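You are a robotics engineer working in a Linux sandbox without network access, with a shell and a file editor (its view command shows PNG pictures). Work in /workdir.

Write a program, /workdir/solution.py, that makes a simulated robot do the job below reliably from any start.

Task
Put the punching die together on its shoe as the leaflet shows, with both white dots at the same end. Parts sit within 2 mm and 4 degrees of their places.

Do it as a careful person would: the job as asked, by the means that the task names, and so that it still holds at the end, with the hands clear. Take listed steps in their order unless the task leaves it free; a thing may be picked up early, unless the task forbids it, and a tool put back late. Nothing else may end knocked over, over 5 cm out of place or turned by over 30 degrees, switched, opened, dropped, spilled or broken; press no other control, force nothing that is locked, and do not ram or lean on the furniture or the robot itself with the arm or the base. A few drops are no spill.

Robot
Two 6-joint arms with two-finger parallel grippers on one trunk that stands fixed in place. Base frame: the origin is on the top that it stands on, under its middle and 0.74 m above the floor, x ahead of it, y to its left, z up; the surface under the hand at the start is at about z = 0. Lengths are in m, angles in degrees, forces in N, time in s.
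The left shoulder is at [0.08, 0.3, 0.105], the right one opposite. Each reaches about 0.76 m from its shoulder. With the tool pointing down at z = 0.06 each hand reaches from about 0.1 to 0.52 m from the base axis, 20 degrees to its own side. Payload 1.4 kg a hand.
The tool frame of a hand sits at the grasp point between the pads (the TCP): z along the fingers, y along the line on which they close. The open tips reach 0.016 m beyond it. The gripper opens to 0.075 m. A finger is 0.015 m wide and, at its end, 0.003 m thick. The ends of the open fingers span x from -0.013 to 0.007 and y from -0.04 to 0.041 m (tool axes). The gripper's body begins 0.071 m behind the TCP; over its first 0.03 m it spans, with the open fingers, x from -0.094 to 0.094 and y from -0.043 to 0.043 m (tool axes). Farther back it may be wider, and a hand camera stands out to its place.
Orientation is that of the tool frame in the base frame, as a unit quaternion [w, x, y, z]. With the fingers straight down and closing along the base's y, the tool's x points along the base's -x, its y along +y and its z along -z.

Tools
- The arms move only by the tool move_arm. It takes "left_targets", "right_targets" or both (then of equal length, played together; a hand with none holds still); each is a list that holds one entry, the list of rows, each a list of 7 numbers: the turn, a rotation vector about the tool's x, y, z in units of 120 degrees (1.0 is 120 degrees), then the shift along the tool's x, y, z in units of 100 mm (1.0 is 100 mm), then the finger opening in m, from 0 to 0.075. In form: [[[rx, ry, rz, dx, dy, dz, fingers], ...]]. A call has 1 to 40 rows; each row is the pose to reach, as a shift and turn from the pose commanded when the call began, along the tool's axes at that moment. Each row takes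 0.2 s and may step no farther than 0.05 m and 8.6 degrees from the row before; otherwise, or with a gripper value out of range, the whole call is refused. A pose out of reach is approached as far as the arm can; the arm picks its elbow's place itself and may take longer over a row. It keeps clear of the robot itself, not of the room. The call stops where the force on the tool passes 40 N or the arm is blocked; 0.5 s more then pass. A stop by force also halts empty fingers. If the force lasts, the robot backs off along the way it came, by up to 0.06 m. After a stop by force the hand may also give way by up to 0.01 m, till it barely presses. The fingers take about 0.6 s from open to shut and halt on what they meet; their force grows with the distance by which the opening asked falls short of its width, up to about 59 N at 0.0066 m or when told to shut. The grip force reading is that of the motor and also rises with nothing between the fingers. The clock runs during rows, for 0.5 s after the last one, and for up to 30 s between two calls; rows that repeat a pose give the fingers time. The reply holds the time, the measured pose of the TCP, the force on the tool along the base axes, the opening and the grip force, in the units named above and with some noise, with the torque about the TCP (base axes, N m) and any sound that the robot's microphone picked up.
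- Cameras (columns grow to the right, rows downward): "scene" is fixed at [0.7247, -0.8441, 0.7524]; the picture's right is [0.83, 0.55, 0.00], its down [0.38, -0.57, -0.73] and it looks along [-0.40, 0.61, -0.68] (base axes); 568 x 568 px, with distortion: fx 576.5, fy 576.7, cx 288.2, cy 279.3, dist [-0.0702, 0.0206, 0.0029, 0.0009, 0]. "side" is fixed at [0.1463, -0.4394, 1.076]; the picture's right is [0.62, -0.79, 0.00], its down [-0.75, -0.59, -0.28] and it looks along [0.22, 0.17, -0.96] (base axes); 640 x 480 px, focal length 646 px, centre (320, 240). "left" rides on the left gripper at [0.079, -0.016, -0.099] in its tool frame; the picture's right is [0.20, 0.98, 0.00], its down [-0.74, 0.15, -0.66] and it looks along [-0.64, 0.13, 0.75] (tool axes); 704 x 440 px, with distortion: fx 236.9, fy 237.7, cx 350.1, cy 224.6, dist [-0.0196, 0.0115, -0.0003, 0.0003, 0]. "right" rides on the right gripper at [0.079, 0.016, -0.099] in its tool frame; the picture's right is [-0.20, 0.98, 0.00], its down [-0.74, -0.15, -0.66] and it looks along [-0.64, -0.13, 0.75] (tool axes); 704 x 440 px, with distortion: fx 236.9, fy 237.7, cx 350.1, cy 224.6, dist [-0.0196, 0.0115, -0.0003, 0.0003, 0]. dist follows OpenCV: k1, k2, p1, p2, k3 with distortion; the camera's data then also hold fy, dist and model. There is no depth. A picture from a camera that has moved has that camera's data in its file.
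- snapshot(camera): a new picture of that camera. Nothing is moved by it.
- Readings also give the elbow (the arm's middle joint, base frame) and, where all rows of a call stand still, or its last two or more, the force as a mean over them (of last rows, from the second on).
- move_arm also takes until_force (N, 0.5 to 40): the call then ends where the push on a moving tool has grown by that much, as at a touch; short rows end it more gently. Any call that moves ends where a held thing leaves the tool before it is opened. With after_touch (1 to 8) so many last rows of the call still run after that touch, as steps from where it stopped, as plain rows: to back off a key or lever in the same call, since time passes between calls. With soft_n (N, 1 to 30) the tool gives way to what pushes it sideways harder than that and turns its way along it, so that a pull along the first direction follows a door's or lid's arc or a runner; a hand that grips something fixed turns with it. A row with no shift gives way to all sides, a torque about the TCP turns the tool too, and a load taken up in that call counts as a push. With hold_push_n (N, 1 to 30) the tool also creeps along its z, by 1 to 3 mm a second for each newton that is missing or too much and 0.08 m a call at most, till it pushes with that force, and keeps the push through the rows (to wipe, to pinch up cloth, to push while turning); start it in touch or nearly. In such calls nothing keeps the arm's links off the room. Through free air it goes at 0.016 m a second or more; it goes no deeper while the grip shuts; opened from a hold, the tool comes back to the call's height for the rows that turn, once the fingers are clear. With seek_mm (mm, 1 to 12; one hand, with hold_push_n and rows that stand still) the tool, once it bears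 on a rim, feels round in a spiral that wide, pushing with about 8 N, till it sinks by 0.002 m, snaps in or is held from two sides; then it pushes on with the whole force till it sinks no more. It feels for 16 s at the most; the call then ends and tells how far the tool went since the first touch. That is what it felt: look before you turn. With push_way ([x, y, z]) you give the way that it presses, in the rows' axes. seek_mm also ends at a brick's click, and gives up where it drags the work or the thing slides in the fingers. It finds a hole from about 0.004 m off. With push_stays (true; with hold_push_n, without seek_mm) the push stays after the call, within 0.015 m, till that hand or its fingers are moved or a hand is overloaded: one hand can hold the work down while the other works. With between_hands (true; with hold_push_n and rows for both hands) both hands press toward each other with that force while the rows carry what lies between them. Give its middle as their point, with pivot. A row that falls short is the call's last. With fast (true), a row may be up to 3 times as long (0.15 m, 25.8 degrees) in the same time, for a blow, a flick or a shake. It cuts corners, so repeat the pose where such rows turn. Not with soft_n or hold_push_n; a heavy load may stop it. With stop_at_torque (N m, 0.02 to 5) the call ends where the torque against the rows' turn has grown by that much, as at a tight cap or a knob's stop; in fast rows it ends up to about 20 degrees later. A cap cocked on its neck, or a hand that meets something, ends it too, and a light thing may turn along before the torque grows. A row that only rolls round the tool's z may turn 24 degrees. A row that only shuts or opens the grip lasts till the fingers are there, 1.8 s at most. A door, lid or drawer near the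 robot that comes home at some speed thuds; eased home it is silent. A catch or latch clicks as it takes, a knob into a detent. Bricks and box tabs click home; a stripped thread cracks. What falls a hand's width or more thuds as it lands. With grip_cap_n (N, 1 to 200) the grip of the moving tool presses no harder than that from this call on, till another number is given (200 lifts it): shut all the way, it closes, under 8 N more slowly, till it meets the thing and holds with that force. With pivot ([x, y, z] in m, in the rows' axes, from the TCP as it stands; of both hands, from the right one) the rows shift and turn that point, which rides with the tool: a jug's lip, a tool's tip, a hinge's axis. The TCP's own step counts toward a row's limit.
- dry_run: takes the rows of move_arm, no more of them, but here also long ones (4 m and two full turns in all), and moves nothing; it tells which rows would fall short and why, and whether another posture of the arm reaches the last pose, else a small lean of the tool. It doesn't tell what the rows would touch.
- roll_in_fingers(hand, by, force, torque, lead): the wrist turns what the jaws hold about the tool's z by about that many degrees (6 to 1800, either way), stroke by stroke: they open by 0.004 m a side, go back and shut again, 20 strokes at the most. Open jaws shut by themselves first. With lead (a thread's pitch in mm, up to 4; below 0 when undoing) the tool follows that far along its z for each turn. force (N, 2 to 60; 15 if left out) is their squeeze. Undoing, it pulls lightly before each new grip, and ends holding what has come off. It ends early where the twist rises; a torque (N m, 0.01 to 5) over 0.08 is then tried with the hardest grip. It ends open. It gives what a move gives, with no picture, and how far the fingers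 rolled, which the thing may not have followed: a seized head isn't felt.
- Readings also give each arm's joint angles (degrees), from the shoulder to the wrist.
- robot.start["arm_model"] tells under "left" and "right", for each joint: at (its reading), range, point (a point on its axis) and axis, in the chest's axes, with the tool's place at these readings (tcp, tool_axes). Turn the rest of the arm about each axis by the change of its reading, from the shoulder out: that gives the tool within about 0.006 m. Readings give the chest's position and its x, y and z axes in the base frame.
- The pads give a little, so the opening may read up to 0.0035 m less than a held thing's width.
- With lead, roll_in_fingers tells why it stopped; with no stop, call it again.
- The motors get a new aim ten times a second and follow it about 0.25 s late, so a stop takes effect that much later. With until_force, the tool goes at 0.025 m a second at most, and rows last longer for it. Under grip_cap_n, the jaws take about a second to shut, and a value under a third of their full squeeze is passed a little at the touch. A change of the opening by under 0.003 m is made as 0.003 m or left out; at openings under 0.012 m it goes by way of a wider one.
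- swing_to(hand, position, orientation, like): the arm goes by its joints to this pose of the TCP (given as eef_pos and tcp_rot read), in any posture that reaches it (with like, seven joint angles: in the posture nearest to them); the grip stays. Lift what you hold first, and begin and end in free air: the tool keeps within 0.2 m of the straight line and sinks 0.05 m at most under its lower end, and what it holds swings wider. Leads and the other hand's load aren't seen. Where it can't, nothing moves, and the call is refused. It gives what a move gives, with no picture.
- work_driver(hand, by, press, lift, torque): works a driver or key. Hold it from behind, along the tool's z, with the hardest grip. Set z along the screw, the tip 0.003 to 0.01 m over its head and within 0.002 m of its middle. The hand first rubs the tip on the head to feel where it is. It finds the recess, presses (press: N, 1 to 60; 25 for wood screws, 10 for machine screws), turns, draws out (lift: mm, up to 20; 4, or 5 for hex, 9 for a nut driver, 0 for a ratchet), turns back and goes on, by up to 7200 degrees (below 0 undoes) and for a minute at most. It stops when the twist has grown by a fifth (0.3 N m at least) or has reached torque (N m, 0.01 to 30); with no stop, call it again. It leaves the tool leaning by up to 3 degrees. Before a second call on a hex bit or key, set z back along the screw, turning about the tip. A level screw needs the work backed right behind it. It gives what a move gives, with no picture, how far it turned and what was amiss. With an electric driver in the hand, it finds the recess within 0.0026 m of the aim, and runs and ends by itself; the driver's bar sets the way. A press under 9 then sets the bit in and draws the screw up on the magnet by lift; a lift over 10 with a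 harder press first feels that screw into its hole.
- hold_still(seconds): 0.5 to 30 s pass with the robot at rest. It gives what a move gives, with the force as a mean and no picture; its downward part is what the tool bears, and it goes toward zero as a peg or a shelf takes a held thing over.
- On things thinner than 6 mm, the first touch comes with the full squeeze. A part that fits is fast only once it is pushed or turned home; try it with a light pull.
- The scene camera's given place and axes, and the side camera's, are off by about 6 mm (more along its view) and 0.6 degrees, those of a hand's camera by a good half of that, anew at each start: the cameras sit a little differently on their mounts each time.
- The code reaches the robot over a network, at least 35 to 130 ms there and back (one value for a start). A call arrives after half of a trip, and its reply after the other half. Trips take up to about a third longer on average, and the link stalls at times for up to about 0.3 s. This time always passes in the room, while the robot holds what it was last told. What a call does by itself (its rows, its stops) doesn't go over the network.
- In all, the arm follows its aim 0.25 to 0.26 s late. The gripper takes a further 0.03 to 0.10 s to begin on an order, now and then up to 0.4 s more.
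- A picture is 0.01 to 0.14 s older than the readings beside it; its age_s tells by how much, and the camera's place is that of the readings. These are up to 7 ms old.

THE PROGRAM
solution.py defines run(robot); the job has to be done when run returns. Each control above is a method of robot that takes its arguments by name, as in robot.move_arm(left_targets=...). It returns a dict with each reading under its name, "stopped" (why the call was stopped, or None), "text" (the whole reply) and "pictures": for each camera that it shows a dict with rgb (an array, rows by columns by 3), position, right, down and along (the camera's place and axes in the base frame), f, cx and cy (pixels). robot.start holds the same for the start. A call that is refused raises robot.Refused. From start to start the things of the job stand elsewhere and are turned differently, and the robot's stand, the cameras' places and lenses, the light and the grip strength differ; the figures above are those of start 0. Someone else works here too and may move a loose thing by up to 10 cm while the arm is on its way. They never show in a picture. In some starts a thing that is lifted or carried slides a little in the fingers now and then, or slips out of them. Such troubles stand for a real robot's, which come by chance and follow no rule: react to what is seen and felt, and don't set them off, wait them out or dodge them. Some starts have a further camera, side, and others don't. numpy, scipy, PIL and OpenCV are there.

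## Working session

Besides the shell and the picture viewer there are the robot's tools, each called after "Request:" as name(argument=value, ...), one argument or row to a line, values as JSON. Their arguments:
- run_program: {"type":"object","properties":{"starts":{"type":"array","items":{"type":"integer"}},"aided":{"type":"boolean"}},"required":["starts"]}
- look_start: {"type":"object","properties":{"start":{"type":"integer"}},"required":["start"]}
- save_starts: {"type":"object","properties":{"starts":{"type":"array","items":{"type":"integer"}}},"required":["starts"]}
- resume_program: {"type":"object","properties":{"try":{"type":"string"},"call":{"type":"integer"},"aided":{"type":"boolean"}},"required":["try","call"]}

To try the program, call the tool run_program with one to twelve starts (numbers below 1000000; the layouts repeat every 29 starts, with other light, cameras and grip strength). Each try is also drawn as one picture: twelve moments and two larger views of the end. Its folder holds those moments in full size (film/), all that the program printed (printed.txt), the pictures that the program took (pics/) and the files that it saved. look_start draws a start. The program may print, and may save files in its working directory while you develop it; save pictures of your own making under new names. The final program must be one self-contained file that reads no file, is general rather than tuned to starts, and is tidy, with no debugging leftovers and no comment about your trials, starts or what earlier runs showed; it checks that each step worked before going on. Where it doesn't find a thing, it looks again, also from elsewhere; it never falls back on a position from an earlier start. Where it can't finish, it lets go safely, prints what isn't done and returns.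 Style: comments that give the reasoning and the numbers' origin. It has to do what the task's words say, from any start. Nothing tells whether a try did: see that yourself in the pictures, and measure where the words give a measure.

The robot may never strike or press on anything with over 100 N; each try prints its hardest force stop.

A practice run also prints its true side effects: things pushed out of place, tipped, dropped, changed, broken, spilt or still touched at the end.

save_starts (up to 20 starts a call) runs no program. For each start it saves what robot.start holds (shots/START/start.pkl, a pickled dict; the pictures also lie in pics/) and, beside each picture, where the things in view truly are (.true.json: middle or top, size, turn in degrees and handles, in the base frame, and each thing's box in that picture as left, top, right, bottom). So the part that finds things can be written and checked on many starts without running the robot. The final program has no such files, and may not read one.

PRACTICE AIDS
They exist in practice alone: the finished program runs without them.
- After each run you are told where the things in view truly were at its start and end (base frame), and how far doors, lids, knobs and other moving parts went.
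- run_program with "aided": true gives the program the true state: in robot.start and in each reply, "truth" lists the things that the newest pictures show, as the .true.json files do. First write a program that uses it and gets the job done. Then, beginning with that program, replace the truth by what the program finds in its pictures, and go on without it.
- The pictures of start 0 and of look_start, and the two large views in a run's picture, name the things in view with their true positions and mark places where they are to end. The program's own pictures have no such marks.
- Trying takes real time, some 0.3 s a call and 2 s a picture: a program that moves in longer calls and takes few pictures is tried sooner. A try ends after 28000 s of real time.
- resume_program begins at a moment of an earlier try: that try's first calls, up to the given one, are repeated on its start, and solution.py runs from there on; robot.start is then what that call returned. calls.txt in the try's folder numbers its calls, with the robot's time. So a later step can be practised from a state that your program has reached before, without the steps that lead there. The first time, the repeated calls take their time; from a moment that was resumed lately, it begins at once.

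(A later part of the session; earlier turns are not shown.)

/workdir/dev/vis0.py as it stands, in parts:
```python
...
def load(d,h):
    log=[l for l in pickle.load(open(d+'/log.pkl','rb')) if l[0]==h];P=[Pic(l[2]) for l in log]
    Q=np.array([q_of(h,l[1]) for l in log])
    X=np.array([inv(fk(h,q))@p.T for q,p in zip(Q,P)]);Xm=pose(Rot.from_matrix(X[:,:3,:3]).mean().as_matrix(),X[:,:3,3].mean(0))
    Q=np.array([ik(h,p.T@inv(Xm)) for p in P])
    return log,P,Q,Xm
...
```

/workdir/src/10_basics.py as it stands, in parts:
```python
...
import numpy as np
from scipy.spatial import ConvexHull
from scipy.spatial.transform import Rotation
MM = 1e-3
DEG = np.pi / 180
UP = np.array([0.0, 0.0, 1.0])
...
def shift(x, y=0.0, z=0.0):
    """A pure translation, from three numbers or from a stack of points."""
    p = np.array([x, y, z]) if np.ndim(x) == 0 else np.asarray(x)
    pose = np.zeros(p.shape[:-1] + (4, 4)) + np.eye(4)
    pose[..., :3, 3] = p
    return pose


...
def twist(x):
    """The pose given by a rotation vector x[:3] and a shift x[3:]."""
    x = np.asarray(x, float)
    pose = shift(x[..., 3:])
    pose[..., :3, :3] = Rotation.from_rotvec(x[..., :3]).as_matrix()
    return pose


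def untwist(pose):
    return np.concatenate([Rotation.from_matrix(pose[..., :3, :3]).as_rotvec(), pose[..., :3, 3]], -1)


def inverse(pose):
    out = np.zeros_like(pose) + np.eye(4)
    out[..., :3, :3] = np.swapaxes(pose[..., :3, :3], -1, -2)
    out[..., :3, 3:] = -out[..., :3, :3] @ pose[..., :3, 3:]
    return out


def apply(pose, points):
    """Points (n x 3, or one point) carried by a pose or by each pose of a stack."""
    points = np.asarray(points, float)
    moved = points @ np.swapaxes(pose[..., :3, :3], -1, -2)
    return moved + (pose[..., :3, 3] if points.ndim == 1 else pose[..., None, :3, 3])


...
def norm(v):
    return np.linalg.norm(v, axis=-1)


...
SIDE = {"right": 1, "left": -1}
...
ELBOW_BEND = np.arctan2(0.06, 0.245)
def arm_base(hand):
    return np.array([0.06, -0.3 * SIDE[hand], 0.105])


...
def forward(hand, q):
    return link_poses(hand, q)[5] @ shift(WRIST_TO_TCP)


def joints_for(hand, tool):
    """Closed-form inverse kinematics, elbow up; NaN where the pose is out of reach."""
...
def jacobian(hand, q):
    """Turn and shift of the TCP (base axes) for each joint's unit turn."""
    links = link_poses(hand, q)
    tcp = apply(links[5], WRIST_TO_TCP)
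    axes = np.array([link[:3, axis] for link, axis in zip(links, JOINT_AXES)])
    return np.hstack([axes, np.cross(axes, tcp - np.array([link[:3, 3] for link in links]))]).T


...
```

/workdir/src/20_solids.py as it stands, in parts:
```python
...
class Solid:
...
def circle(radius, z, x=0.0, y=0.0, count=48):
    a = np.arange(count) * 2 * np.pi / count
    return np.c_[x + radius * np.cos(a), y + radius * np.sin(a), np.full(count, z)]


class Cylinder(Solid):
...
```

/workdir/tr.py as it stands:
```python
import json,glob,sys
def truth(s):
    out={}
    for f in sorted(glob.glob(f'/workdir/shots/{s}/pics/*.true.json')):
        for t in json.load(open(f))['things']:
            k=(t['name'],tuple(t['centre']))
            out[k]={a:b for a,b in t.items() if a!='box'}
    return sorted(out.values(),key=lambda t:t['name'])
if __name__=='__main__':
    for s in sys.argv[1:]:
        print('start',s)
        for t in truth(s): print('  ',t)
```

View /workdir/v/a.png

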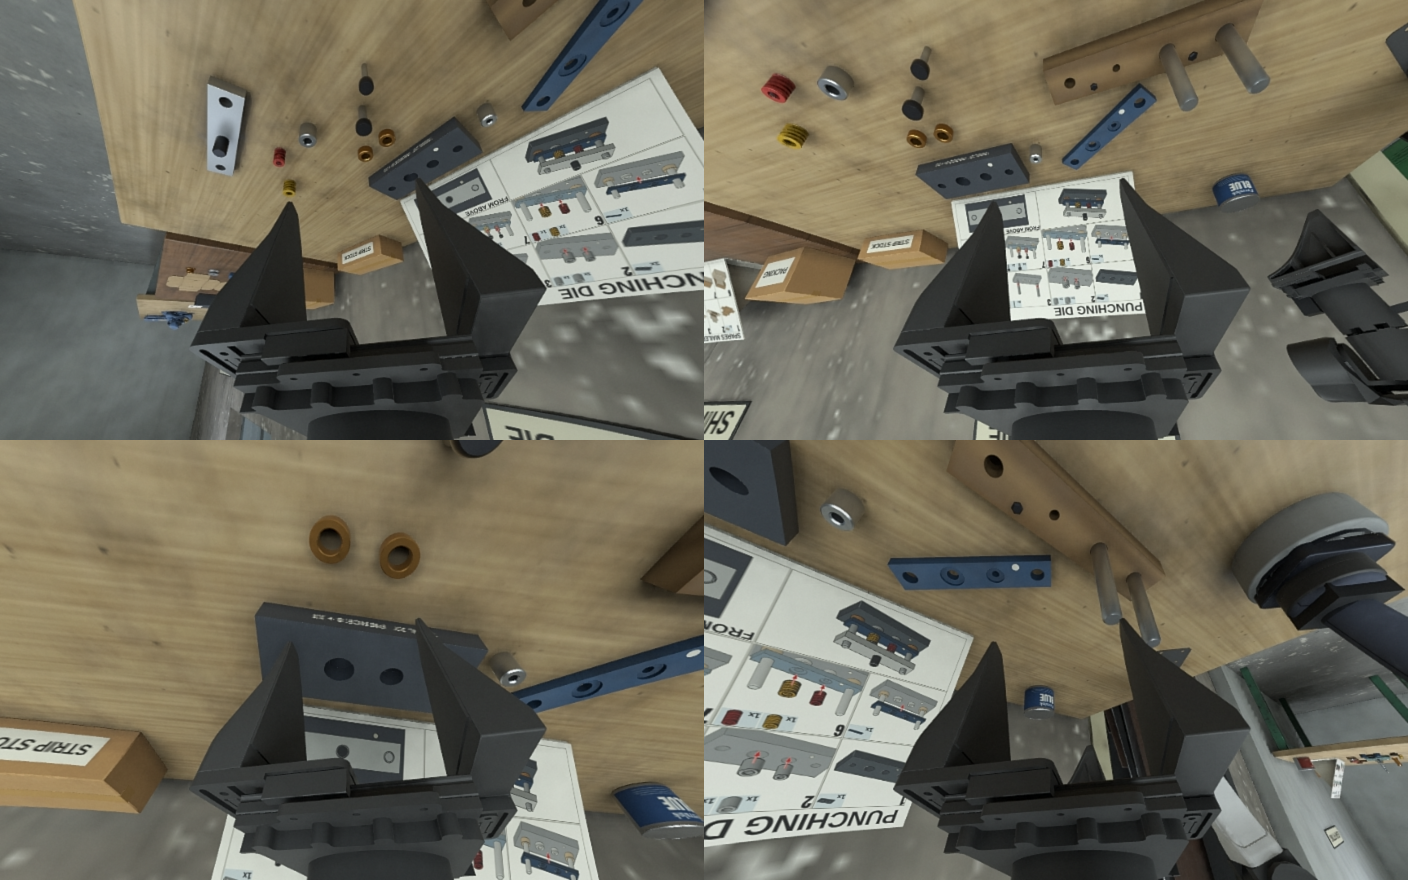

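```bash
cd /workdir; cat > src/30_parts.py <<'E'
# ---------------------------------------------------------------------------
# The parts. Sizes are as measured in close pictures. A part's frame lies in
# the middle of its foot; on the plates x runs away from the white dot.
# ---------------------------------------------------------------------------

class Kind:
    """A shape: solids, and rims (diameter, z, x, y) of the bores and dots on top of them."""

    def __init__(self, name, solids, rims=()):
        self.name, self.solids = name, solids
        self.rims = [circle(d / 2 * MM, *np.multiply(place, MM)) for d, *place in rims]
        self.points = np.vstack([solid.points for solid in solids])
        self.height = self.points[:, 2].max()
        self.radius = norm(self.points[:, :2]).max()
        self.round = not any(isinstance(solid, Box) for solid in solids)


def rod(diameter, z0, z1, bevel=0.0):
    return Cylinder(diameter * MM, z0 * MM, z1 * MM, bevel * MM)


def slab(length, width, thickness):
    return Box(length * MM, width * MM, 0, thickness * MM)


SHOE = Kind("shoe", [slab(196, 90, 24)],
            [(16.2, 24, -74, 0), (16.2, 24, 74, 0), (22.2, 24, -25, 0), (28.2, 24, 25, 0), (8, 24, -50, -28.6)])
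STRIPPER = Kind("stripper plate", [slab(180, 36, 11)],
                [(16.5, 11, -74, 0), (16.5, 11, 74, 0), (21, 11, -25, 0), (27, 11, 25, 0), (8, 11, -50, -11)])
TOP_PLATE = Kind("top plate", [slab(184, 44, 18), rod(20, 18, 45.5)], [(16.7, 18, -74, 0), (16.7, 18, 74, 0)])
PILLAR = Kind("pillar", [rod(15.9, 0, 112, 1)])
COLLAR = Kind("collar", [rod(28, 0, 14, 0.8)], [(17, 13.5)])
SMALL_BUTTON = Kind("small button", [rod(21.8, 0, 28, 1)], [(8.6, 27)])
LARGE_BUTTON = Kind("large button", [rod(27.6, 0, 28, 1)], [(13.7, 27)])
RED_SPRING = Kind("red spring", [rod(20, 0, 28, 0.5)], [(9.8, 28)])
YELLOW_SPRING = Kind("yellow spring", [rod(26, 0, 28, 0.5)], [(14.7, 28)])
SMALL_PUNCH = Kind("small punch", [rod(18, 36, 46), rod(8, 0, 36)])
LARGE_PUNCH = Kind("large punch", [rod(24, 36, 46), rod(13, 0, 36)])


class Thing:
    def __init__(self, kind, pose):
        self.kind, self.pose = kind, pose

    def distance(self, points):
        local = apply(inverse(self.pose), points)
        return np.min([solid.distance(local) for solid in self.kind.solids], 0)

    def hides(self, eye, points, grow):
        back = inverse(self.pose)
        eye, points = apply(back, eye), apply(back, points)
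        return np.any([solid.hides(eye, points, grow) for solid in self.kind.solids], 0)


# ---------------------------------------------------------------------------
# The gripper, in its tool frame, as measured in pictures of it (mm).
# ---------------------------------------------------------------------------

OPEN = 0.075
# A finger's corners: x, distance outward from its pad, z.
FINGER = np.array([(7, 0, 16), (7, 3, 16), (-3, 0, 16), (-3, 3, 16), (7, 8, -8), (-26, 0, -8), (7, 26, -48),
                   (-62, 0, -50), (-62, 26, -50), (7, 0, -68), (7, 26, -68), (-62, 0, -68), (-62, 26, -68)]) * MM
FINGERTIP = np.array([6, 1.5, 15.5]) * MM
GRIPPER_BODY = Box(0.098, 0.13, -0.115, -0.058, x=-0.043)


def on_both_fingers(points, opening):
    points = np.atleast_2d(points) + [0, opening / 2, 0]
    return points, points * [1, -1, 1]


def gripper_shape(opening):
    return Kind("gripper", [GRIPPER_BODY] + [Solid(corners) for corners in on_both_fingers(FINGER, opening)])


E
cat > src/40_arm.py <<'E'
# ---------------------------------------------------------------------------
# One arm: what its readings mean, and how to bring it where it should be.
# ---------------------------------------------------------------------------

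class Trouble(Exception):
    """A step did not go as planned; the message says what was seen or felt."""


# Friction holds each joint back like a dead band. These half-widths are a little under what the
# readings show on a reversal, so that corrections creep up on the goal and do not overshoot.
PLAY = np.array([0.08, 0.22, 0.2, 0.55, 0.3, 0.3]) * DEG
ROW_SHIFT, ROW_TURN = 0.038, 6.5 * DEG  # a row may step 0.05 m and 8.6 degrees; the rest is for PLAY


def gravity_loads(q):
    """The arm's own weight on joints 2 to 4, roughly in proportion to the links' masses."""
    wrist = 0.5 * np.sin(q[..., 1] + q[..., 2] + q[..., 3])
    elbow = wrist + np.sin(q[..., 1] + q[..., 2] - ELBOW_BEND)
    zero = np.zeros_like(wrist)
    return np.stack([zero, elbow + 1.2 * np.sin(q[..., 1]), elbow, wrist, zero, zero], -1)


def joint_errors(q, errors):
    """True minus read joint angles: six fixed offsets and the sag of three joints."""
    return errors[:6] + gravity_loads(q) * np.r_[0, errors[6:9], 0, 0]


def pose_from_axes(axes, position):
    pose = shift(np.array(position, float))
    pose[:3, :3] = Rotation.from_matrix(np.transpose(axes)).as_matrix()
    return pose


def given_camera_pose(data):
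    return pose_from_axes([data["right"], data["down"], data["along"]], data["position"])


class Arm:
    def __init__(self, robot, hand):
        self.robot, self.hand = robot, hand
        model = robot.start["arm_model"][hand]
        tool = pose_from_axes(model["tool_axes"], np.add(model["tcp"], [0, 0, arm_base(hand)[2]]))
        self.given_mount = inverse(tool) @ given_camera_pose(robot.start["pictures"][hand])
        self.errors = np.zeros(15)  # joint_errors, then the turn and shift of the camera's mount
        self.local = np.eye(4)  # what the latest picture shows beyond these errors
        self.q = joints_for(hand, tool)
        self.aim = self.q.copy()  # the commanded pose, as joint angles
        self.goal = self.q.copy()  # the readings that this command was meant to give
        self.way = np.zeros(6)  # the sense in which each joint turned last
        self.bias = np.zeros(6)  # command minus reading, apart from friction: mostly the load
        self.opening = self.width = OPEN
        self.held = None  # the thing in the fingers
        self.in_hand = None  # and its pose in the tool frame

    @property
    def mount(self):
        return self.given_mount @ twist(self.errors[9:])

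    @property
    def pose(self):
        return self.pose_at(self.q)

    def pose_at(self, q):
        """Where the tool truly is at these readings."""
        return self.local @ forward(self.hand, q + joint_errors(q, self.errors))

    def joints_at(self, pose):
        true = joints_for(self.hand, inverse(self.local) @ pose)
        return true - joint_errors(true - self.errors[:6], self.errors)

    def read(self, reply):
        """The position is read more finely than the joints, so they are worked out from it."""
        w, x, y, z = reply[self.hand + "_tcp_rot"]
        tool = shift(np.array(reply[self.hand + "_eef_pos"], float))
        tool[:3, :3] = Rotation.from_quat([x, y, z, w]).as_matrix()
        a, s = reply[self.hand + "_joint angles"], SIDE[self.hand]
        coarse = np.array([a[0] * s, a[1], a[3], a[4], (a[5] - 90) * s, a[6] * s]) * DEG
        have = forward(self.hand, coarse)
        miss = np.r_[untwist(tool @ inverse(have))[:3], tool[:3, 3] - have[:3, 3]]
        weight = 1 / np.repeat([0.07 * DEG, 0.08 * MM], 3)
        rows = np.vstack([jacobian(self.hand, coarse) * weight[:, None], np.eye(6) / (0.04 * DEG)])
        self.q = coarse + np.linalg.lstsq(rows, np.r_[miss * weight, np.zeros(6)], rcond=None)[0]
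        self.width = reply[self.hand + "_width"]
        if self.held:
            self.held.pose = self.pose @ self.in_hand

    def play(self, aims):
        """Sends joint aims as rows; 24 rows at most turn the tool by less than half a turn."""
        for first in range(0, len(aims), 24):
            chunk = np.array(aims[first:first + 24])
            steps = untwist(inverse(forward(self.hand, self.aim)) @ forward(self.hand, chunk))
            rows = np.c_[steps[:, :3] / (120 * DEG), steps[:, 3:] / 0.1, np.full(len(chunk), self.opening)]
            reply = self.robot.move_arm(**{self.hand + "_targets": [rows.tolist()]})
            self.read(reply)
            if reply["stopped"]:
                # After a stop the command is the measured pose.
                self.aim, self.goal = self.q.copy(), self.q.copy()
                self.way, self.bias = np.zeros(6), np.zeros(6)
                raise Trouble(reply["stopped"])
            self.aim = chunk[-1]

    def follow(self, goals, step=ROW_SHIFT, rest=2, free=True):
        """Goes through these readings, with each joint's command ahead by its friction.

        In free air the lag that is left shows the load and is allowed for from then on.
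        """
        aims, last, heading_from = [], self.goal, self.q if free else self.goal
        for goal in goals:
            change = goal - heading_from
            self.way = np.where(abs(change) > 0.01 * DEG, np.sign(change), self.way)
            span = np.linspace(last, goal, 9)
            tools = forward(self.hand, span)
            moves = untwist(inverse(tools[:-1]) @ tools[1:])
            count = max(8 * norm(moves[:, 3:]).max() / step, 8 * norm(moves[:, :3]).max() / ROW_TURN, 1)
            shares = np.linspace(0, 1, int(np.ceil(count)) + 1)[1:]
            if count > 2:  # half steps at both ends keep the load from swinging
                shares = np.r_[shares[0] / 3, shares[:-1], 1 - shares[0] / 3, 1]
            aims += [last + (goal - last) * share + self.bias + PLAY * self.way for share in shares]
            last = heading_from = goal
        self.goal = last
        self.play(aims + aims[-1:] * rest)
        if free:
            self.bias = np.clip(self.aim - self.q - PLAY * self.way, -6 * DEG, 6 * DEG)
            self.goal = self.q.copy()

    def set_opening(self, opening):
        self.opening = float(np.clip(opening, 0, OPEN))
        self.play([self.aim] * 4)


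E
cat > src/50_pictures.py <<'E'
# ---------------------------------------------------------------------------
# Pictures, and the calibration of the arms from the grain of the bench top.
# ---------------------------------------------------------------------------

GAMMA = 2.2
SIFT = cv2.SIFT_create(1200, contrastThreshold=0.01, edgeThreshold=12)


def tints(rgb):
    """Log brightness, red over green, and green over blue."""
    level = np.log(rgb + 4)
    return level @ np.array([[1 / 3, 1, 0], [1 / 3, -1, 1], [1 / 3, 0, -1]], np.float32)


class Picture:
    def __init__(self, arm, data):
        self.arm, self.rgb = arm, data["rgb"]
        self.focal = np.array([data["f"], data.get("fy", data["f"])])
        self.centre = np.array([data["cx"], data["cy"]]) - 0.5  # pixel middles lie on whole numbers here
        self.dist = np.array(data.get("dist", np.zeros(5)), float)
        self.q = joints_for(arm.hand, given_camera_pose(data) @ inverse(arm.given_mount))
        if np.isnan(self.q).any():
            self.q = arm.q
        self.pose = arm.pose_at(self.q) @ arm.mount
        self.width = arm.width
        self.own = np.zeros(6)  # this picture's turn and shift beyond the arm's errors

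    @property
    def eye(self):
        return self.pose[:3, 3]

    @property
    def tool(self):
        return self.pose @ inverse(self.arm.mount)

    def project(self, points, pose=None):
        """Pixels of points; those behind the camera land far outside the picture."""
        pose = self.pose if pose is None else pose
        local = (points - pose[:3, 3]) @ pose[:3, :3]
        ahead = local[..., 2] > 0.005
        depth = np.where(ahead, local[..., 2], 1)
        a, b = np.where(ahead, local[..., 0] / depth, 9), local[..., 1] / depth
        k1, k2, p1, p2, k3 = self.dist
        r = np.minimum(a * a + b * b, 4)
        gain = 1 + r * (k1 + r * (k2 + r * k3))
        return np.stack([a * gain + 2 * p1 * a * b + p2 * (r + 2 * a * a),
                         b * gain + p1 * (r + 2 * b * b) + 2 * p2 * a * b], -1) * self.focal + self.centre

    def rays(self, pixels):
        """Directions in the camera's frame, scaled to a depth of 1."""
        matrix = np.array([[self.focal[0], 0, self.centre[0]], [0, self.focal[1], self.centre[1]], [0, 0, 1]])
        flat = cv2.undistortPoints(np.asarray(pixels, float).reshape(-1, 1, 2), matrix, self.dist)[:, 0]
        return np.c_[flat, np.ones(len(flat))]

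    def inside(self, pixels, margin=0):
        size = np.array(self.rgb.shape[1::-1])
        return ((pixels >= margin) & (pixels <= size - 1 - margin)).all(-1)

    @staticmethod
    def sample(image, pixels):
        return cv2.remap(image, pixels.astype(np.float32), None, cv2.INTER_LINEAR)

    def clear_of_gripper(self):
        mask = np.ones(self.rgb.shape[:2], np.uint8)
        for solid in gripper_shape(self.width).solids:
            outline = cv2.convexHull(self.project(solid.points, self.arm.mount).astype(np.int32))
            cv2.fillConvexPoly(mask, outline, 0)
        return cv2.erode(mask, np.ones((5, 5), np.uint8))

    def tints_beside_wood(self):
        """Tints as differences from the bench's wood, which takes out the light and the camera's cast."""
        tint = tints(self.rgb.astype(np.float32))
        rows, columns = np.mgrid[4:tint.shape[0]:8, 4:tint.shape[1]:8].reshape(2, -1)
        looks_down = self.rays(np.c_[columns, rows]) @ self.pose[2, :3] < -0.4
        some = tint[rows, columns][looks_down]
        woody = some[(abs(some[:, 1] - 0.22) < 0.17) & (abs(some[:, 2] - 0.42) < 0.27) & (some[:, 0] > 3.8)]
        return tint - (np.median(woody, 0) if len(woody) > 20 else np.float32([4.8, 0.2, 0.4]))

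    def wood(self):
        tint = cv2.GaussianBlur(self.tints_beside_wood(), (0, 0), 1)
        return ((abs(tint) < [0.7, 0.05, 0.11]).all(-1) & (self.clear_of_gripper() > 0)).astype(np.float32)

    def find_grain(self):
        """Features of the wood, taken in a view from straight above so that all pictures agree."""
        height = self.eye[2]
        self.cell, half = max(height / 300, 0.7 * MM), 300
        middle = self.eye[:2] + self.pose[:2, 2] * height
        steps = np.arange(-half, half) * self.cell
        spots = np.stack(np.broadcast_arrays(middle[0] + steps[:, None], middle[1] + steps, 0.0), -1)
        pixels = self.project(spots)
        valid = ((self.sample(self.wood(), pixels) > 0.99) & (norm(spots - self.eye) < 2.4 * height)).astype(np.float32)
        grey = np.log(self.sample(self.rgb.mean(2, dtype=np.float32), pixels) + 4)
        shade = cv2.GaussianBlur(grey * valid, (0, 0), 12) / (cv2.GaussianBlur(valid, (0, 0), 12) + 1e-6)
        view = np.clip(128 + 700 * (grey - shade) * valid, 0, 255).astype(np.uint8)
        found = SIFT.detect(view, cv2.erode(valid.astype(np.uint8), np.ones((11, 11), np.uint8)))
        found = [cv2.KeyPoint(*k.pt, k.size, 0, k.response, k.octave)
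                 for k in {k.pt: k for k in found if k.size < 14}.values()]
        self.grain = np.zeros((0, 3))
        if len(found) >= 10:
            found, marks = SIFT.compute(view, found)
            cells = np.array([k.pt[::-1] for k in found]) - 0.25 - half
            self.grain = np.c_[middle + cells * self.cell, np.zeros(len(cells))]
            self.grain_marks = np.sqrt(marks / (marks.sum(1, keepdims=True) + 1e-6))
            self.grain_rays = self.rays(self.project(self.grain))


def shared_grain(a, b, slack):
    """Rays of the same spots of grain in two pictures whose poses may be off by the slack (m)."""
    if not len(a.grain) or not len(b.grain):
        return None
    alike = np.where(cdist(a.grain, b.grain) < slack, a.grain_marks @ b.grain_marks.T, 0)
    partner = alike.argmax(1)
    second, best = np.partition(alike, -2, 1)[:, -2:].T
    mine = np.flatnonzero((best > 0.85) & (1 - best < 0.7 * (1 - second))
                          & (alike.argmax(0)[partner] == np.arange(len(partner))))
    if len(mine) < 10:
        return None
    theirs = partner[mine]
    agree = cv2.findHomography(a.grain[mine, :2], b.grain[theirs, :2], cv2.RANSAC, 1.5 * max(a.cell, b.cell))[1]
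    if agree is None or agree.sum() < 10:
        return None
    keep = np.flatnonzero(agree)
    keep = keep[::1 + len(keep) // 80]
    return a.grain_rays[mine[keep]], b.grain_rays[theirs[keep]]


def fingertip_pixels(pictures):
    """The tips of the open fingers. The brightest of all pictures shows them dark on a light ground."""
    first = pictures[0]
    light = np.sort([(p.rgb.mean(2) / 255) ** GAMMA for p in pictures], 0)[-2]
    tips = []
    for tip in on_both_fingers(FINGERTIP, first.width):
        left, top = first.project(tip[0], first.arm.mount).astype(int) - 22
        patch = cv2.resize(light[top:top + 70, left:left + 44], None, fx=4, fy=4, interpolation=cv2.INTER_CUBIC)
        dark = patch < (np.median(patch[:40]) + np.percentile(patch[-60:], 10)) / 2
        labels = cv2.connectedComponents(dark.astype(np.uint8))[1]
        rows, columns = np.nonzero(labels == np.bincount(labels[-8:][dark[-8:]], minlength=1).argmax())
        if rows.min() > 3:
            end = rows < rows.min() + 6
            tips.append((tip[0], np.array([left + (columns[end].mean() + 0.5) / 4, top + rows.min() / 4]) - 0.5))
    return tips


class Calibration:
    """Finds both arms' errors by making all pictures agree on where the grain lies.

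    The spreads: the arms' hands are said to be 2 to 6 degrees off and the cameras' mounts about
    4 mm and 0.35 degrees; fits leave 0.15 degrees and 0.6 mm that change from pose to pose.
    """
    ARM_SPREAD = np.r_[np.array([1.5, 3, 3, 3, 3, 3, 0.7, 0.7, 0.7, 0.4, 0.4, 0.4]) * DEG, 4 * MM, 4 * MM, 7 * MM]
    OWN_SPREAD = np.repeat([0.15 * DEG, 0.6 * MM], 3)

    def __init__(self, arms):
        self.arms, self.pictures, self.links, self.tips = list(arms), [], [], []

    def add(self, picture, slack, most=20):
        picture.find_grain()
        if len(picture.grain):
            middle = picture.grain.mean(0)
            shared = [np.sum(norm(p.grain - middle) < 0.15) for p in self.pictures]
            for other in np.argsort(shared)[::-1][:most]:
                # The lower picture is the sharper one, so its spots are carried into the other.
                pair = sorted([(other, self.pictures[other]), (len(self.pictures), picture)], key=lambda p: p[1].eye[2])
                rays = shared_grain(pair[0][1], pair[1][1], slack) if shared[other] else None
                if rays:
                    self.links.append(np.c_[np.tile([pair[0][0], pair[1][0]], (len(rays[0]), 1)), rays[0], rays[1]])
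        self.pictures.append(picture)

    def cameras(self, errors):
        poses = np.zeros((len(self.pictures), 4, 4))
        for arm, mine in zip(self.arms, errors.reshape(-1, 15)):
            which = [i for i, p in enumerate(self.pictures) if p.arm is arm]
            q = np.array([self.pictures[i].q for i in which]).reshape(-1, 6)
            poses[which] = forward(arm.hand, q + joint_errors(q, mine)) @ arm.given_mount @ twist(mine[9:])
        return poses

    def grain_equations(self, cameras, tolerance):
        """Normal equations in each camera's own turn and shift, from misses in pixels."""
        links = np.vstack(self.links)
        i, j, from_i, from_j = links[:, 0].astype(int), links[:, 1].astype(int), links[:, 2:5], links[:, 5:]
        turn_i, turn_j, focal = cameras[i, :3, :3], cameras[j, :3, :3], self.pictures[0].focal[0]
        ray = np.einsum("nab,nb->na", turn_i, from_i)
        length = -cameras[i, 2, 3] / ray[:, 2]
        seen = np.einsum("nba,nb->na", turn_j, cameras[i, :3, 3] + ray * length[:, None] - cameras[j, :3, 3])
        flat = seen[:, :2] / seen[:, 2:]
        miss = (flat - from_j[:, :2]) * focal
        by_seen = np.concatenate([np.tile(np.eye(2), (len(i), 1, 1)), -flat[..., None]], 2) * focal / seen[:, 2:, None]
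        along_ray = np.eye(3) - ray[:, :, None] * UP / ray[:, 2:, None]
        by_spot = by_seen @ np.swapaxes(turn_j, 1, 2) @ along_ray @ turn_i
        slopes = np.concatenate([np.cross((from_i * length[:, None])[:, None], by_spot), by_spot,
                                 np.cross(by_seen, seen[:, None]), -by_seen], 2)
        weight = 1 / np.sqrt(1 + (miss ** 2).sum(1) / tolerance ** 2) / 0.7
        columns = np.c_[6 * i[:, None] + np.arange(6), 6 * j[:, None] + np.arange(6)]
        matrix = csr_matrix(((slopes * weight[:, None, None]).ravel(),
                             (np.repeat(np.arange(2 * len(i)), 12), np.repeat(columns, 2, 0).ravel())),
                            shape=(2 * len(i), 6 * len(cameras)))
        self.miss = np.median(norm(miss))
        return (matrix.T @ matrix).toarray(), matrix.T @ (miss * weight[:, None]).ravel()

    def tip_misses(self, errors):
        mounts = {arm: arm.given_mount @ twist(mine[9:]) for arm, mine in zip(self.arms, errors.reshape(-1, 15))}
        return np.ravel([p.project(tip, mounts[p.arm]) - pixel for p, tip, pixel in self.tips]) / 0.3

    def solve(self, tolerances):
        """Gauss-Newton steps that trust misses up to each of the tolerances (pixels) in turn."""
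        count = 15 * len(self.arms)
        x = np.concatenate([arm.errors for arm in self.arms] + [p.own for p in self.pictures])
        spread = np.r_[np.tile(self.ARM_SPREAD, len(self.arms)), np.tile(self.OWN_SPREAD, len(self.pictures))]
        nudges = np.eye(count) * 1e-6
        for tolerance in tolerances if self.links else ():
            errors, cameras = x[:count], self.cameras(x[:count])
            matrix, pull = self.grain_equations(cameras @ twist(x[count:].reshape(-1, 6)), tolerance)
            moved = np.array([inverse(cameras) @ self.cameras(errors + nudge) for nudge in nudges])
            chain = np.c_[moved[..., [2, 0, 1, 0, 1, 2], [1, 2, 0, 3, 3, 3]].reshape(count, -1).T * 1e6, np.eye(len(pull))]
            matrix, pull = chain.T @ matrix @ chain + np.diag(spread ** -2), chain.T @ pull + x / spread ** 2
            tips = self.tip_misses(errors)
            slopes = np.array([self.tip_misses(errors + nudge) - tips for nudge in nudges]) * 1e6
            matrix[:count, :count] += slopes @ slopes.T
            pull[:count] += slopes @ tips
            x = x - np.linalg.solve(matrix, pull)
        for arm, mine in zip(self.arms, x[:count].reshape(-1, 15)):
            arm.errors = mine
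        for picture, camera, own in zip(self.pictures, self.cameras(x[:count]), x[count:].reshape(-1, 6)):
            picture.own, picture.pose = own, camera @ twist(own)
            picture.arm.local = picture.pose @ inverse(camera)


E
sed -i 's/^from scipy.spatial import ConvexHull/from scipy.sparse import csr_matrix\nfrom scipy.spatial import ConvexHull\nfrom scipy.spatial.distance import cdist/' src/10_basics.py
cat > build.py <<'E'
import glob,sys
# usage: build.py [extra dev file ...]; concatenates src/*.py (+ dev hooks) into solution.py, and src alone into dev/S.py
code=''.join(open(f).read() for f in sorted(glob.glob('/workdir/src/*.py'))).rstrip()+'\n'
open('/workdir/dev/S.py','w').write(code)
open('/workdir/solution.py','w').write(code+''.join('\n\n'+open(f).read() for f in sys.argv[1:]))
E
cat > dev/cov.py <<'E'
import sys,pickle;sys.path[:0]=['/workdir','/workdir/dev']
from S import *
from tr import truth
class R: start=pickle.load(open('/workdir/shots/0/start.pkl','rb'))
POSES=eval(sys.argv[1])
g=np.stack(np.meshgrid(np.arange(.95,-.15,-.005),np.arange(.8,-.8,-.005),indexing='ij'),-1);X=np.dstack([g,np.full(g.shape[:2],.02)])
cnt=np.zeros(g.shape[:2]);best=np.full(g.shape[:2],9.)
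for h in SIDE:
    a=Arm(R,h);s=SIDE[h];p=Picture(a,R.start['pictures'][h]);m=p.clear_of_gripper().astype(np.float32)
    if h=='right':
        im=p.rgb.copy();im[m==0]=im[m==0]//2+np.uint8([100,0,0])
    for q in POSES:
        q=np.radians(q)*[s,1,1,1,s,s];p.pose=forward(h,q)@a.mount;uv=p.project(X);ok=p.sample(m,uv)>.9
        res=1/np.sqrt(abs(np.cross(p.project(X+[1e-3,0,0])-uv,p.project(X+[0,1e-3,0])-uv))+1e-9)
        cnt+=ok&(res<3.2);best=np.where(ok,np.minimum(best,res),best)
        if h=='right':
            T=forward(h,q);pts=np.vstack([apply(T,gripper_shape(.075).points),apply(T,[[-.144,0,-.166],[.097,0,-.108]])]);print(np.degrees(q).round(),'eye',(p.eye-arm_base(h)*[1,1,0]).round(2),'tilt',np.degrees(np.arccos(-p.pose[2,2])).round(),'ext',norm(pts[:,:2]-arm_base(h)[:2]).max().round(3),'low',pts[:,2].min().round(3))
A=cv2.applyColorMap(np.clip(cnt*30,0,255).astype(np.uint8),cv2.COLORMAP_JET);B=cv2.applyColorMap(np.clip(best*60,0,255).astype(np.uint8),cv2.COLORMAP_JET)
c=[]
for s in range(29):
    for t in truth(s):
        if t['size'][0]<.2 and 'tin' not in t['name'] and 'carton' not in t['name']:
            i,j=int((.95-t['centre'][0])/.005),int((.8-t['centre'][1])/.005);A[i,j]=B[i,j]=0;c.append((cnt[i,j],best[i,j]))
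print(np.percentile(c,[0,2,10,50,90,100],axis=0).T.round(1))
cv2.imwrite('/workdir/v/a.png',np.hstack([np.vstack([A,B]),im[...,::-1]]))
E
python3 build.py; python3 dev/cov.py "[[-30,-15,88,85,0,0],[5,-15,88,85,0,0],[35,-15,88,85,0,0],[70,-15,88,85,0,0],[80,-12,90,80,-30,75],[40,-12,90,80,-30,75],[0,-12,90,80,-30,75],[50,-12,90,80,30,-75],[10,-12,90,80,30,-75],[0,-20,110,80,0,0]]" 2>&1 | grep -v -i deprec
```

```text
  res=1/np.sqrt(abs(np.cross(p.project(X+[1e-3,0,0])-uv,p.project(X+[0,1e-3,0])-uv))+1e-9)
[-30. -15.  88.  85.   0.   0.] eye [ 0.1  -0.04  0.31] tilt 63.0 ext 0.289 low 0.232
[  5. -15.  88.  85.   0.   0.] eye [0.1  0.03 0.31] tilt 63.0 ext 0.289 low 0.232
[ 35. -15.  88.  85.   0.   0.] eye [0.08 0.07 0.31] tilt 63.0 ext 0.289 low 0.232
[ 70. -15.  88.  85.   0.   0.] eye [0.02 0.11 0.31] tilt 63.0 ext 0.289 low 0.232
[ 80. -12.  90.  80. -30.  75.] eye [-0.1   0.22  0.4 ] tilt 27.0 ext 0.332 low 0.253
[ 40. -12.  90.  80. -30.  75.] eye [0.07 0.24 0.4 ] tilt 27.0 ext 0.332 low 0.253
[  0. -12.  90.  80. -30.  75.] eye [0.2  0.14 0.4 ] tilt 27.0 ext 0.332 low 0.253
[ 50. -12.  90.  80.  30. -75.] eye [0.22 0.05 0.39] tilt 40.0 ext 0.332 low 0.253
[ 10. -12.  90.  80.  30. -75.] eye [ 0.2  -0.1   0.39] tilt 40.0 ext 0.332 low 0.253
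[  0. -20. 110.  80.   0.   0.] eye [0.08 0.02 0.25] tilt 51.0 ext 0.286 low 0.152
[[ 1.   2.5  5.   8.  11.  14. ]
 [ 0.6  0.7  0.8  1.   1.9  3.1]]
```

View /workdir/v/a.png

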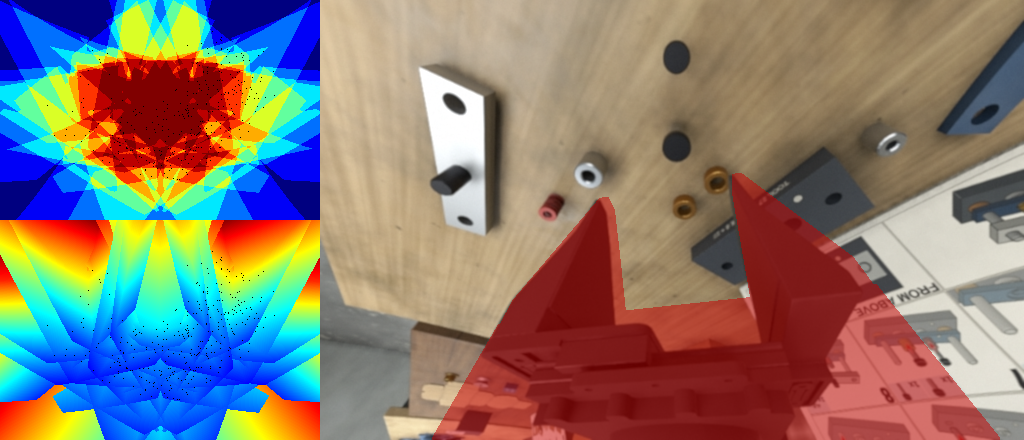

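```bash
cd /workdir; sed -i 's/^GRIPPER_BODY = .*/GRIPPER_BODY = Box(0.086, 0.09, -0.115, -0.062, x=-0.044)/' src/30_parts.py
cat > dev/hook_survey.py <<'E'
import pickle,time
SURVEY = np.array([(0, -20, 110, 80, 0, 0), (-25, -15, 82, 81, 0, 0), (5, -15, 82, 81, 0, 0), (35, -15, 82, 81, 0, 0), (65, -15, 82, 81, 0, 0),
                   (80, -19, 95, 83, -30, 75), (45, -19, 95, 83, -30, 75), (5, -19, 95, 83, -30, 75),
                   (10, -19, 95, 83, 30, -75), (50, -19, 95, 83, 30, -75)]) * DEG
def run(robot):
    np.set_printoptions(precision=2,suppress=True,linewidth=200)
    arms=[Arm(robot,h) for h in SIDE];log=[];t=time.time()
    for a in arms: a.follow([SURVEY[0]])
    for a in arms:
        s=SIDE[a.hand]
        for k,q in enumerate(SURVEY):
            if k: a.follow([q*[s,1,1,1,s,s]],rest=3)
            log.append((a.hand,robot.snapshot(camera=a.hand)['pictures'][a.hand]))
        a.follow([SURVEY[0]])
    pickle.dump((robot.start,log),open('survey.pkl','wb'));print(round(time.time()-t))
E
python3 build.py dev/hook_survey.py;  python3 dev/cov.py "[(0, -20, 110, 80, 0, 0), (-25, -15, 82, 81, 0, 0), (5, -15, 82, 81, 0, 0), (35, -15, 82, 81, 0, 0), (65, -15, 82, 81, 0, 0),(80, -19, 95, 83, -30, 75), (45, -19, 95, 83, -30, 75), (5, -19, 95, 83, -30, 75),(10, -19, 95, 83, 30, -75), (50, -19, 95, 83, 30, -75)]" 2>&1 | tail -12; df -h /workdir | tail -1
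```

```text
[  0. -20. 110.  80.   0.   0.] eye [0.08 0.02 0.25] tilt 51.0 ext 0.286 low 0.152
[-25. -15.  82.  81.   0.   0.] eye [ 0.12 -0.04  0.33] tilt 73.0 ext 0.288 low 0.267
[  5. -15.  82.  81.   0.   0.] eye [0.12 0.03 0.33] tilt 73.0 ext 0.288 low 0.267
[ 35. -15.  82.  81.   0.   0.] eye [0.09 0.08 0.33] tilt 73.0 ext 0.288 low 0.267
[ 65. -15.  82.  81.   0.   0.] eye [0.04 0.12 0.33] tilt 73.0 ext 0.288 low 0.267
[ 80. -19.  95.  83. -30.  75.] eye [-0.11  0.19  0.4 ] tilt 26.0 ext 0.291 low 0.251
[ 45. -19.  95.  83. -30.  75.] eye [0.02 0.22 0.4 ] tilt 26.0 ext 0.291 low 0.251
[  5. -19.  95.  83. -30.  75.] eye [0.15 0.15 0.4 ] tilt 26.0 ext 0.291 low 0.251
[ 10. -19.  95.  83.  30. -75.] eye [ 0.16 -0.11  0.39] tilt 39.0 ext 0.291 low 0.251
[ 50. -19.  95.  83.  30. -75.] eye [0.19 0.02 0.39] tilt 39.0 ext 0.291 low 0.251
[[ 1.   3.   5.   7.  11.  14. ]
 [ 0.6  0.7  0.9  1.1  1.8  3.1]]
/dev/vda        252G  2.2G   79G   3% /
```

Request:
run_program(
  starts=[102,105,108,110,111,113],
)

```text
start 102: the program ran to its end; ended at 80 s after 44 calls; force stops 0; side effects: none; picture: runs/009_start102/film.png
truly, at the start (base frame, m): die shoe middle [0.405, -0.166, 0.012], turned 137.0 degrees; guide pillar middle [0.099, 0.071, 0.06], turned -45.0 degrees; spacer collar middle [0.409, -0.038, 0.007], turned -137.0 degrees; guide pillar middle [0.139, 0.03, 0.06], turned -45.0 degrees; spacer collar middle [0.708, -0.239, 0.007], turned 15.0 degrees; small die button middle [0.369, 0.015, 0.014], turned -9.0 degrees; red die spring middle [0.35, -0.413, 0.014], turned 59.0 degrees; small punch middle [0.064, -0.038, 0.023], turned 175.0 degrees; large die button middle [0.454, -0.437, 0.014], turned -28.0 degrees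; yellow die spring middle [0.463, -0.525, 0.014], turned 15.0 degrees; large punch middle [0.285, -0.232, 0.023], turned -8.0 degrees; stripper plate middle [0.212, 0.167, 0.006], turned -103.0 degrees; top plate middle [0.591, -0.296, 0.023], turned -32.0 degrees; spotting blue tin middle [0.269, 0.41, 0.03], turned -45.0 degrees; leaflet middle [0.622, 0.027, 0.133], turned -44.0 degrees
truly, at the end (base frame, m): die shoe middle [0.405, -0.166, 0.012], turned 137.0 degrees; guide pillar middle [0.099, 0.071, 0.06], turned -45.0 degrees; spacer collar middle [0.409, -0.038, 0.007], turned -137.0 degrees; guide pillar middle [0.139, 0.03, 0.06], turned -45.0 degrees; spacer collar middle [0.708, -0.239, 0.007], turned 15.0 degrees; small die button middle [0.369, 0.015, 0.014], turned -9.0 degrees; red die spring middle [0.35, -0.413, 0.014], turned 59.0 degrees; small punch middle [0.064, -0.038, 0.023], turned 175.0 degrees; large die button middle [0.454, -0.437, 0.014], turned -28.0 degrees; yellow die spring middle [0.463, -0.525, 0.014], turned 15.0 degrees; large punch middle [0.285, -0.232, 0.023], turned -8.0 degrees; stripper plate middle [0.212, 0.167, 0.006], turned -103.0 degrees; top plate middle [0.591, -0.296, 0.023], turned -32.0 degrees; spotting blue tin middle [0.269, 0.41, 0.03], turned -45.0 degrees
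57

start 105: the program ran to its end; ended at 79 s after 44 calls; force stops 0; side effects: none; picture: runs/009_start105/film.png
truly, at the start (base frame, m): die shoe middle [0.37, 0.122, 0.012], turned -42.0 degrees; guide pillar middle [0.566, 0.396, 0.06], turned -135.0 degrees; spacer collar middle [0.053, -0.085, 0.007], turned 107.0 degrees; guide pillar middle [0.525, 0.356, 0.06], turned -135.0 degrees; spacer collar middle [0.206, 0.057, 0.007], turned -56.0 degrees; small die button middle [0.303, 0.029, 0.014], turned -177.0 degrees; red die spring middle [0.08, 0.097, 0.014], turned 159.0 degrees; small punch middle [0.399, 0.332, 0.023], turned 144.0 degrees; large die button middle [0.16, 0.092, 0.014], turned 3.0 degrees; yellow die spring middle [0.104, -0.113, 0.014], turned -25.0 degrees; large punch middle [0.332, 0.309, 0.023], turned -53.0 degrees; stripper plate middle [0.576, 0.252, 0.006], turned -166.0 degrees; top plate middle [0.238, -0.131, 0.023], turned 31.0 degrees; strip stock carton middle [0.247, -0.431, 0.035], turned -139.0 degrees; leaflet middle [0.633, 0.007, 0.133], turned -144.0 degrees
truly, at the end (base frame, m): die shoe middle [0.37, 0.122, 0.012], turned -42.0 degrees; guide pillar middle [0.566, 0.396, 0.06], turned -135.0 degrees; spacer collar middle [0.053, -0.085, 0.007], turned 107.0 degrees; guide pillar middle [0.525, 0.356, 0.06], turned -135.0 degrees; spacer collar middle [0.206, 0.057, 0.007], turned -56.0 degrees; small die button middle [0.303, 0.029, 0.014], turned -177.0 degrees; red die spring middle [0.08, 0.097, 0.014], turned 159.0 degrees; small punch middle [0.399, 0.332, 0.023], turned 144.0 degrees; large die button middle [0.16, 0.092, 0.014], turned 3.0 degrees; yellow die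 spring middle [0.104, -0.113, 0.014], turned -25.0 degrees; large punch middle [0.332, 0.309, 0.023], turned -53.0 degrees; stripper plate middle [0.576, 0.252, 0.006], turned -166.0 degrees; top plate middle [0.238, -0.131, 0.023], turned 31.0 degrees; strip stock carton middle [0.247, -0.431, 0.035], turned -139.0 degrees
56

start 108: the program ran to its end; ended at 78 s after 44 calls; force stops 0; side effects: none; picture: runs/009_start108/film.png
truly, at the start (base frame, m): die shoe middle [0.373, -0.096, 0.012], turned 19.0 degrees; guide pillar middle [0.099, 0.071, 0.06], turned -45.0 degrees; spacer collar middle [0.381, -0.369, 0.007], turned 82.0 degrees; guide pillar middle [0.139, 0.03, 0.06], turned -45.0 degrees; spacer collar middle [0.73, -0.206, 0.007], turned -93.0 degrees; small die button middle [0.476, -0.32, 0.014], turned -163.0 degrees; red die spring middle [0.587, -0.388, 0.014], turned 111.0 degrees; small punch middle [0.152, -0.129, 0.023], turned 19.0 degrees; large die button middle [0.484, -0.413, 0.014], turned -158.0 degrees; yellow die spring middle [0.219, -0.25, 0.014], turned 110.0 degrees; large punch middle [0.158, -0.233, 0.023], turned -78.0 degrees; stripper plate middle [0.242, 0.174, 0.006], turned 8.0 degrees; top plate middle [0.59, -0.216, 0.023], turned -45.0 degrees; spotting blue tin middle [0.269, 0.41, 0.03], turned -45.0 degrees; leaflet middle [0.571, 0.03, 0.133], turned -43.0 degrees
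truly, at the end (base frame, m): die shoe middle [0.373, -0.096, 0.012], turned 19.0 degrees; guide pillar middle [0.099, 0.071, 0.06], turned -45.0 degrees; spacer collar middle [0.381, -0.369, 0.007], turned 82.0 degrees; guide pillar middle [0.139, 0.03, 0.06], turned -45.0 degrees; spacer collar middle [0.73, -0.206, 0.007], turned -93.0 degrees; small die button middle [0.476, -0.32, 0.014], turned -163.0 degrees; red die spring middle [0.587, -0.388, 0.014], turned 111.0 degrees; small punch middle [0.152, -0.129, 0.023], turned 19.0 degrees; large die button middle [0.484, -0.413, 0.014], turned -158.0 degrees; yellow die spring middle [0.219, -0.25, 0.014], turned 110.0 degrees; large punch middle [0.158, -0.233, 0.023], turned -78.0 degrees; stripper plate middle [0.242, 0.174, 0.006], turned 8.0 degrees; top plate middle [0.59, -0.216, 0.023], turned -45.0 degrees; spotting blue tin middle [0.269, 0.41, 0.03], turned -45.0 degrees; leaflet middle [0.571, 0.03, 0.133], turned -43.0 degrees
58

start 110: the program ran to its end; ended at 77 s after 44 calls; force stops 0; side effects: none; picture: runs/009_start110/film.png
truly, at the start (base frame, m): die shoe middle [0.38, -0.138, 0.012], turned -45.0 degrees; guide pillar middle [0.099, 0.071, 0.06], turned -45.0 degrees; spacer collar middle [0.325, -0.259, 0.007], turned -152.0 degrees; guide pillar middle [0.139, 0.03, 0.06], turned -45.0 degrees; spacer collar middle [0.284, -0.191, 0.007], turned -176.0 degrees; small die button middle [0.496, -0.208, 0.014], turned 91.0 degrees; red die spring middle [0.593, -0.397, 0.014], turned -40.0 degrees; small punch middle [0.197, -0.178, 0.023], turned -58.0 degrees; large die button middle [0.489, -0.381, 0.014], turned 108.0 degrees; yellow die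 spring middle [0.544, -0.143, 0.014], turned 43.0 degrees; large punch middle [0.194, -0.071, 0.023], turned -123.0 degrees; stripper plate middle [0.314, 0.069, 0.006], turned 134.0 degrees; top plate middle [0.738, -0.28, 0.023], turned 121.0 degrees; spotting blue tin middle [0.269, 0.41, 0.03], turned -45.0 degrees; leaflet middle [0.562, 0.051, 0.133], turned -39.0 degrees
truly, at the end (base frame, m): die shoe middle [0.38, -0.138, 0.012], turned -45.0 degrees; guide pillar middle [0.099, 0.071, 0.06], turned -45.0 degrees; spacer collar middle [0.325, -0.259, 0.007], turned -152.0 degrees; guide pillar middle [0.139, 0.03, 0.06], turned -45.0 degrees; spacer collar middle [0.284, -0.191, 0.007], turned -176.0 degrees; small die button middle [0.496, -0.208, 0.014], turned 91.0 degrees; red die spring middle [0.593, -0.397, 0.014], turned -40.0 degrees; small punch middle [0.197, -0.178, 0.023], turned -58.0 degrees; large die button middle [0.489, -0.381, 0.014], turned 108.0 degrees; yellow die spring middle [0.544, -0.143, 0.014], turned 43.0 degrees; large punch middle [0.194, -0.071, 0.023], turned -123.0 degrees; stripper plate middle [0.314, 0.069, 0.006], turned 134.0 degrees; top plate middle [0.738, -0.28, 0.023], turned 121.0 degrees; spotting blue tin middle [0.269, 0.41, 0.03], turned -45.0 degrees; leaflet middle [0.562, 0.051, 0.133], turned -39.0 degrees
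55

start 111: the program ran to its end; ended at 79 s after 44 calls; force stops 0; side effects: none; picture: runs/009_start111/film.png
truly, at the start (base frame, m): die shoe middle [0.481, -0.18, 0.012], turned -91.0 degrees; guide pillar middle [0.17, 0.0, 0.06], turned -45.0 degrees; spacer collar middle [0.667, -0.382, 0.007], turned 111.0 degrees; guide pillar middle [0.21, -0.04, 0.06], turned -45.0 degrees; spacer collar middle [0.546, -0.392, 0.007], turned 105.0 degrees; small die button middle [0.693, -0.519, 0.014], turned 151.0 degrees; red die spring middle [0.508, -0.434, 0.014], turned 106.0 degrees; small punch middle [0.205, -0.151, 0.023], turned -83.0 degrees; large die button middle [0.627, -0.307, 0.014], turned -123.0 degrees; yellow die spring middle [0.451, -0.339, 0.014], turned 31.0 degrees; large punch middle [0.334, -0.3, 0.023], turned -179.0 degrees; stripper plate middle [0.258, 0.052, 0.006], turned 172.0 degrees; top plate middle [0.291, -0.443, 0.023], turned -11.0 degrees; spotting blue tin middle [0.339, 0.339, 0.03], turned -45.0 degrees; leaflet middle [0.624, 0.012, 0.133], turned -51.0 degrees
truly, at the end (base frame, m): die shoe middle [0.481, -0.18, 0.012], turned -91.0 degrees; guide pillar middle [0.17, 0.0, 0.06], turned -45.0 degrees; spacer collar middle [0.667, -0.382, 0.007], turned 111.0 degrees; guide pillar middle [0.21, -0.04, 0.06], turned -45.0 degrees; spacer collar middle [0.546, -0.392, 0.007], turned 105.0 degrees; small die button middle [0.693, -0.519, 0.014], turned 151.0 degrees; red die spring middle [0.508, -0.434, 0.014], turned 106.0 degrees; small punch middle [0.205, -0.151, 0.023], turned -83.0 degrees; large die button middle [0.627, -0.307, 0.014], turned -123.0 degrees; yellow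 die spring middle [0.451, -0.339, 0.014], turned 31.0 degrees; large punch middle [0.334, -0.3, 0.023], turned -179.0 degrees; stripper plate middle [0.258, 0.052, 0.006], turned 172.0 degrees; top plate middle [0.291, -0.443, 0.023], turned -11.0 degrees; spotting blue tin middle [0.339, 0.339, 0.03], turned -45.0 degrees
57

start 113: the program ran to its end; ended at 77 s after 44 calls; force stops 0; side effects: none; picture: runs/009_start113/film.png
truly, at the start (base frame, m): die shoe middle [0.351, -0.031, 0.012], turned -56.0 degrees; guide pillar middle [0.099, 0.071, 0.06], turned -45.0 degrees; spacer collar middle [0.153, -0.156, 0.007], turned -12.0 degrees; guide pillar middle [0.139, 0.03, 0.06], turned -45.0 degrees; spacer collar middle [0.269, -0.238, 0.007], turned -27.0 degrees; small die button middle [0.272, -0.159, 0.014], turned -42.0 degrees; red die spring middle [0.347, -0.411, 0.014], turned -141.0 degrees; small punch middle [0.077, -0.136, 0.023], turned 103.0 degrees; large die button middle [0.317, -0.19, 0.014], turned 150.0 degrees; yellow die spring middle [0.682, -0.406, 0.014], turned -109.0 degrees; large punch middle [0.292, -0.108, 0.023], turned -24.0 degrees; stripper plate middle [0.194, 0.209, 0.006], turned -9.0 degrees; top plate middle [0.485, -0.327, 0.023], turned -27.0 degrees; spotting blue tin middle [0.269, 0.41, 0.03], turned -45.0 degrees; leaflet middle [0.564, 0.032, 0.133], turned -41.0 degrees
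truly, at the end (base frame, m): die shoe middle [0.351, -0.031, 0.012], turned -56.0 degrees; guide pillar middle [0.099, 0.071, 0.06], turned -45.0 degrees; spacer collar middle [0.153, -0.156, 0.007], turned -12.0 degrees; guide pillar middle [0.139, 0.03, 0.06], turned -45.0 degrees; spacer collar middle [0.269, -0.238, 0.007], turned -27.0 degrees; small die button middle [0.272, -0.159, 0.014], turned -42.0 degrees; red die spring middle [0.347, -0.411, 0.014], turned -141.0 degrees; small punch middle [0.077, -0.136, 0.023], turned 103.0 degrees; large die button middle [0.317, -0.19, 0.014], turned 150.0 degrees; yellow die spring middle [0.682, -0.406, 0.014], turned -109.0 degrees; large punch middle [0.292, -0.108, 0.023], turned -24.0 degrees; stripper plate middle [0.194, 0.209, 0.006], turned -9.0 degrees; top plate middle [0.485, -0.327, 0.023], turned -27.0 degrees; spotting blue tin middle [0.269, 0.41, 0.03], turned -45.0 degrees; leaflet middle [0.564, 0.032, 0.133], turned -41.0 degrees
55
```

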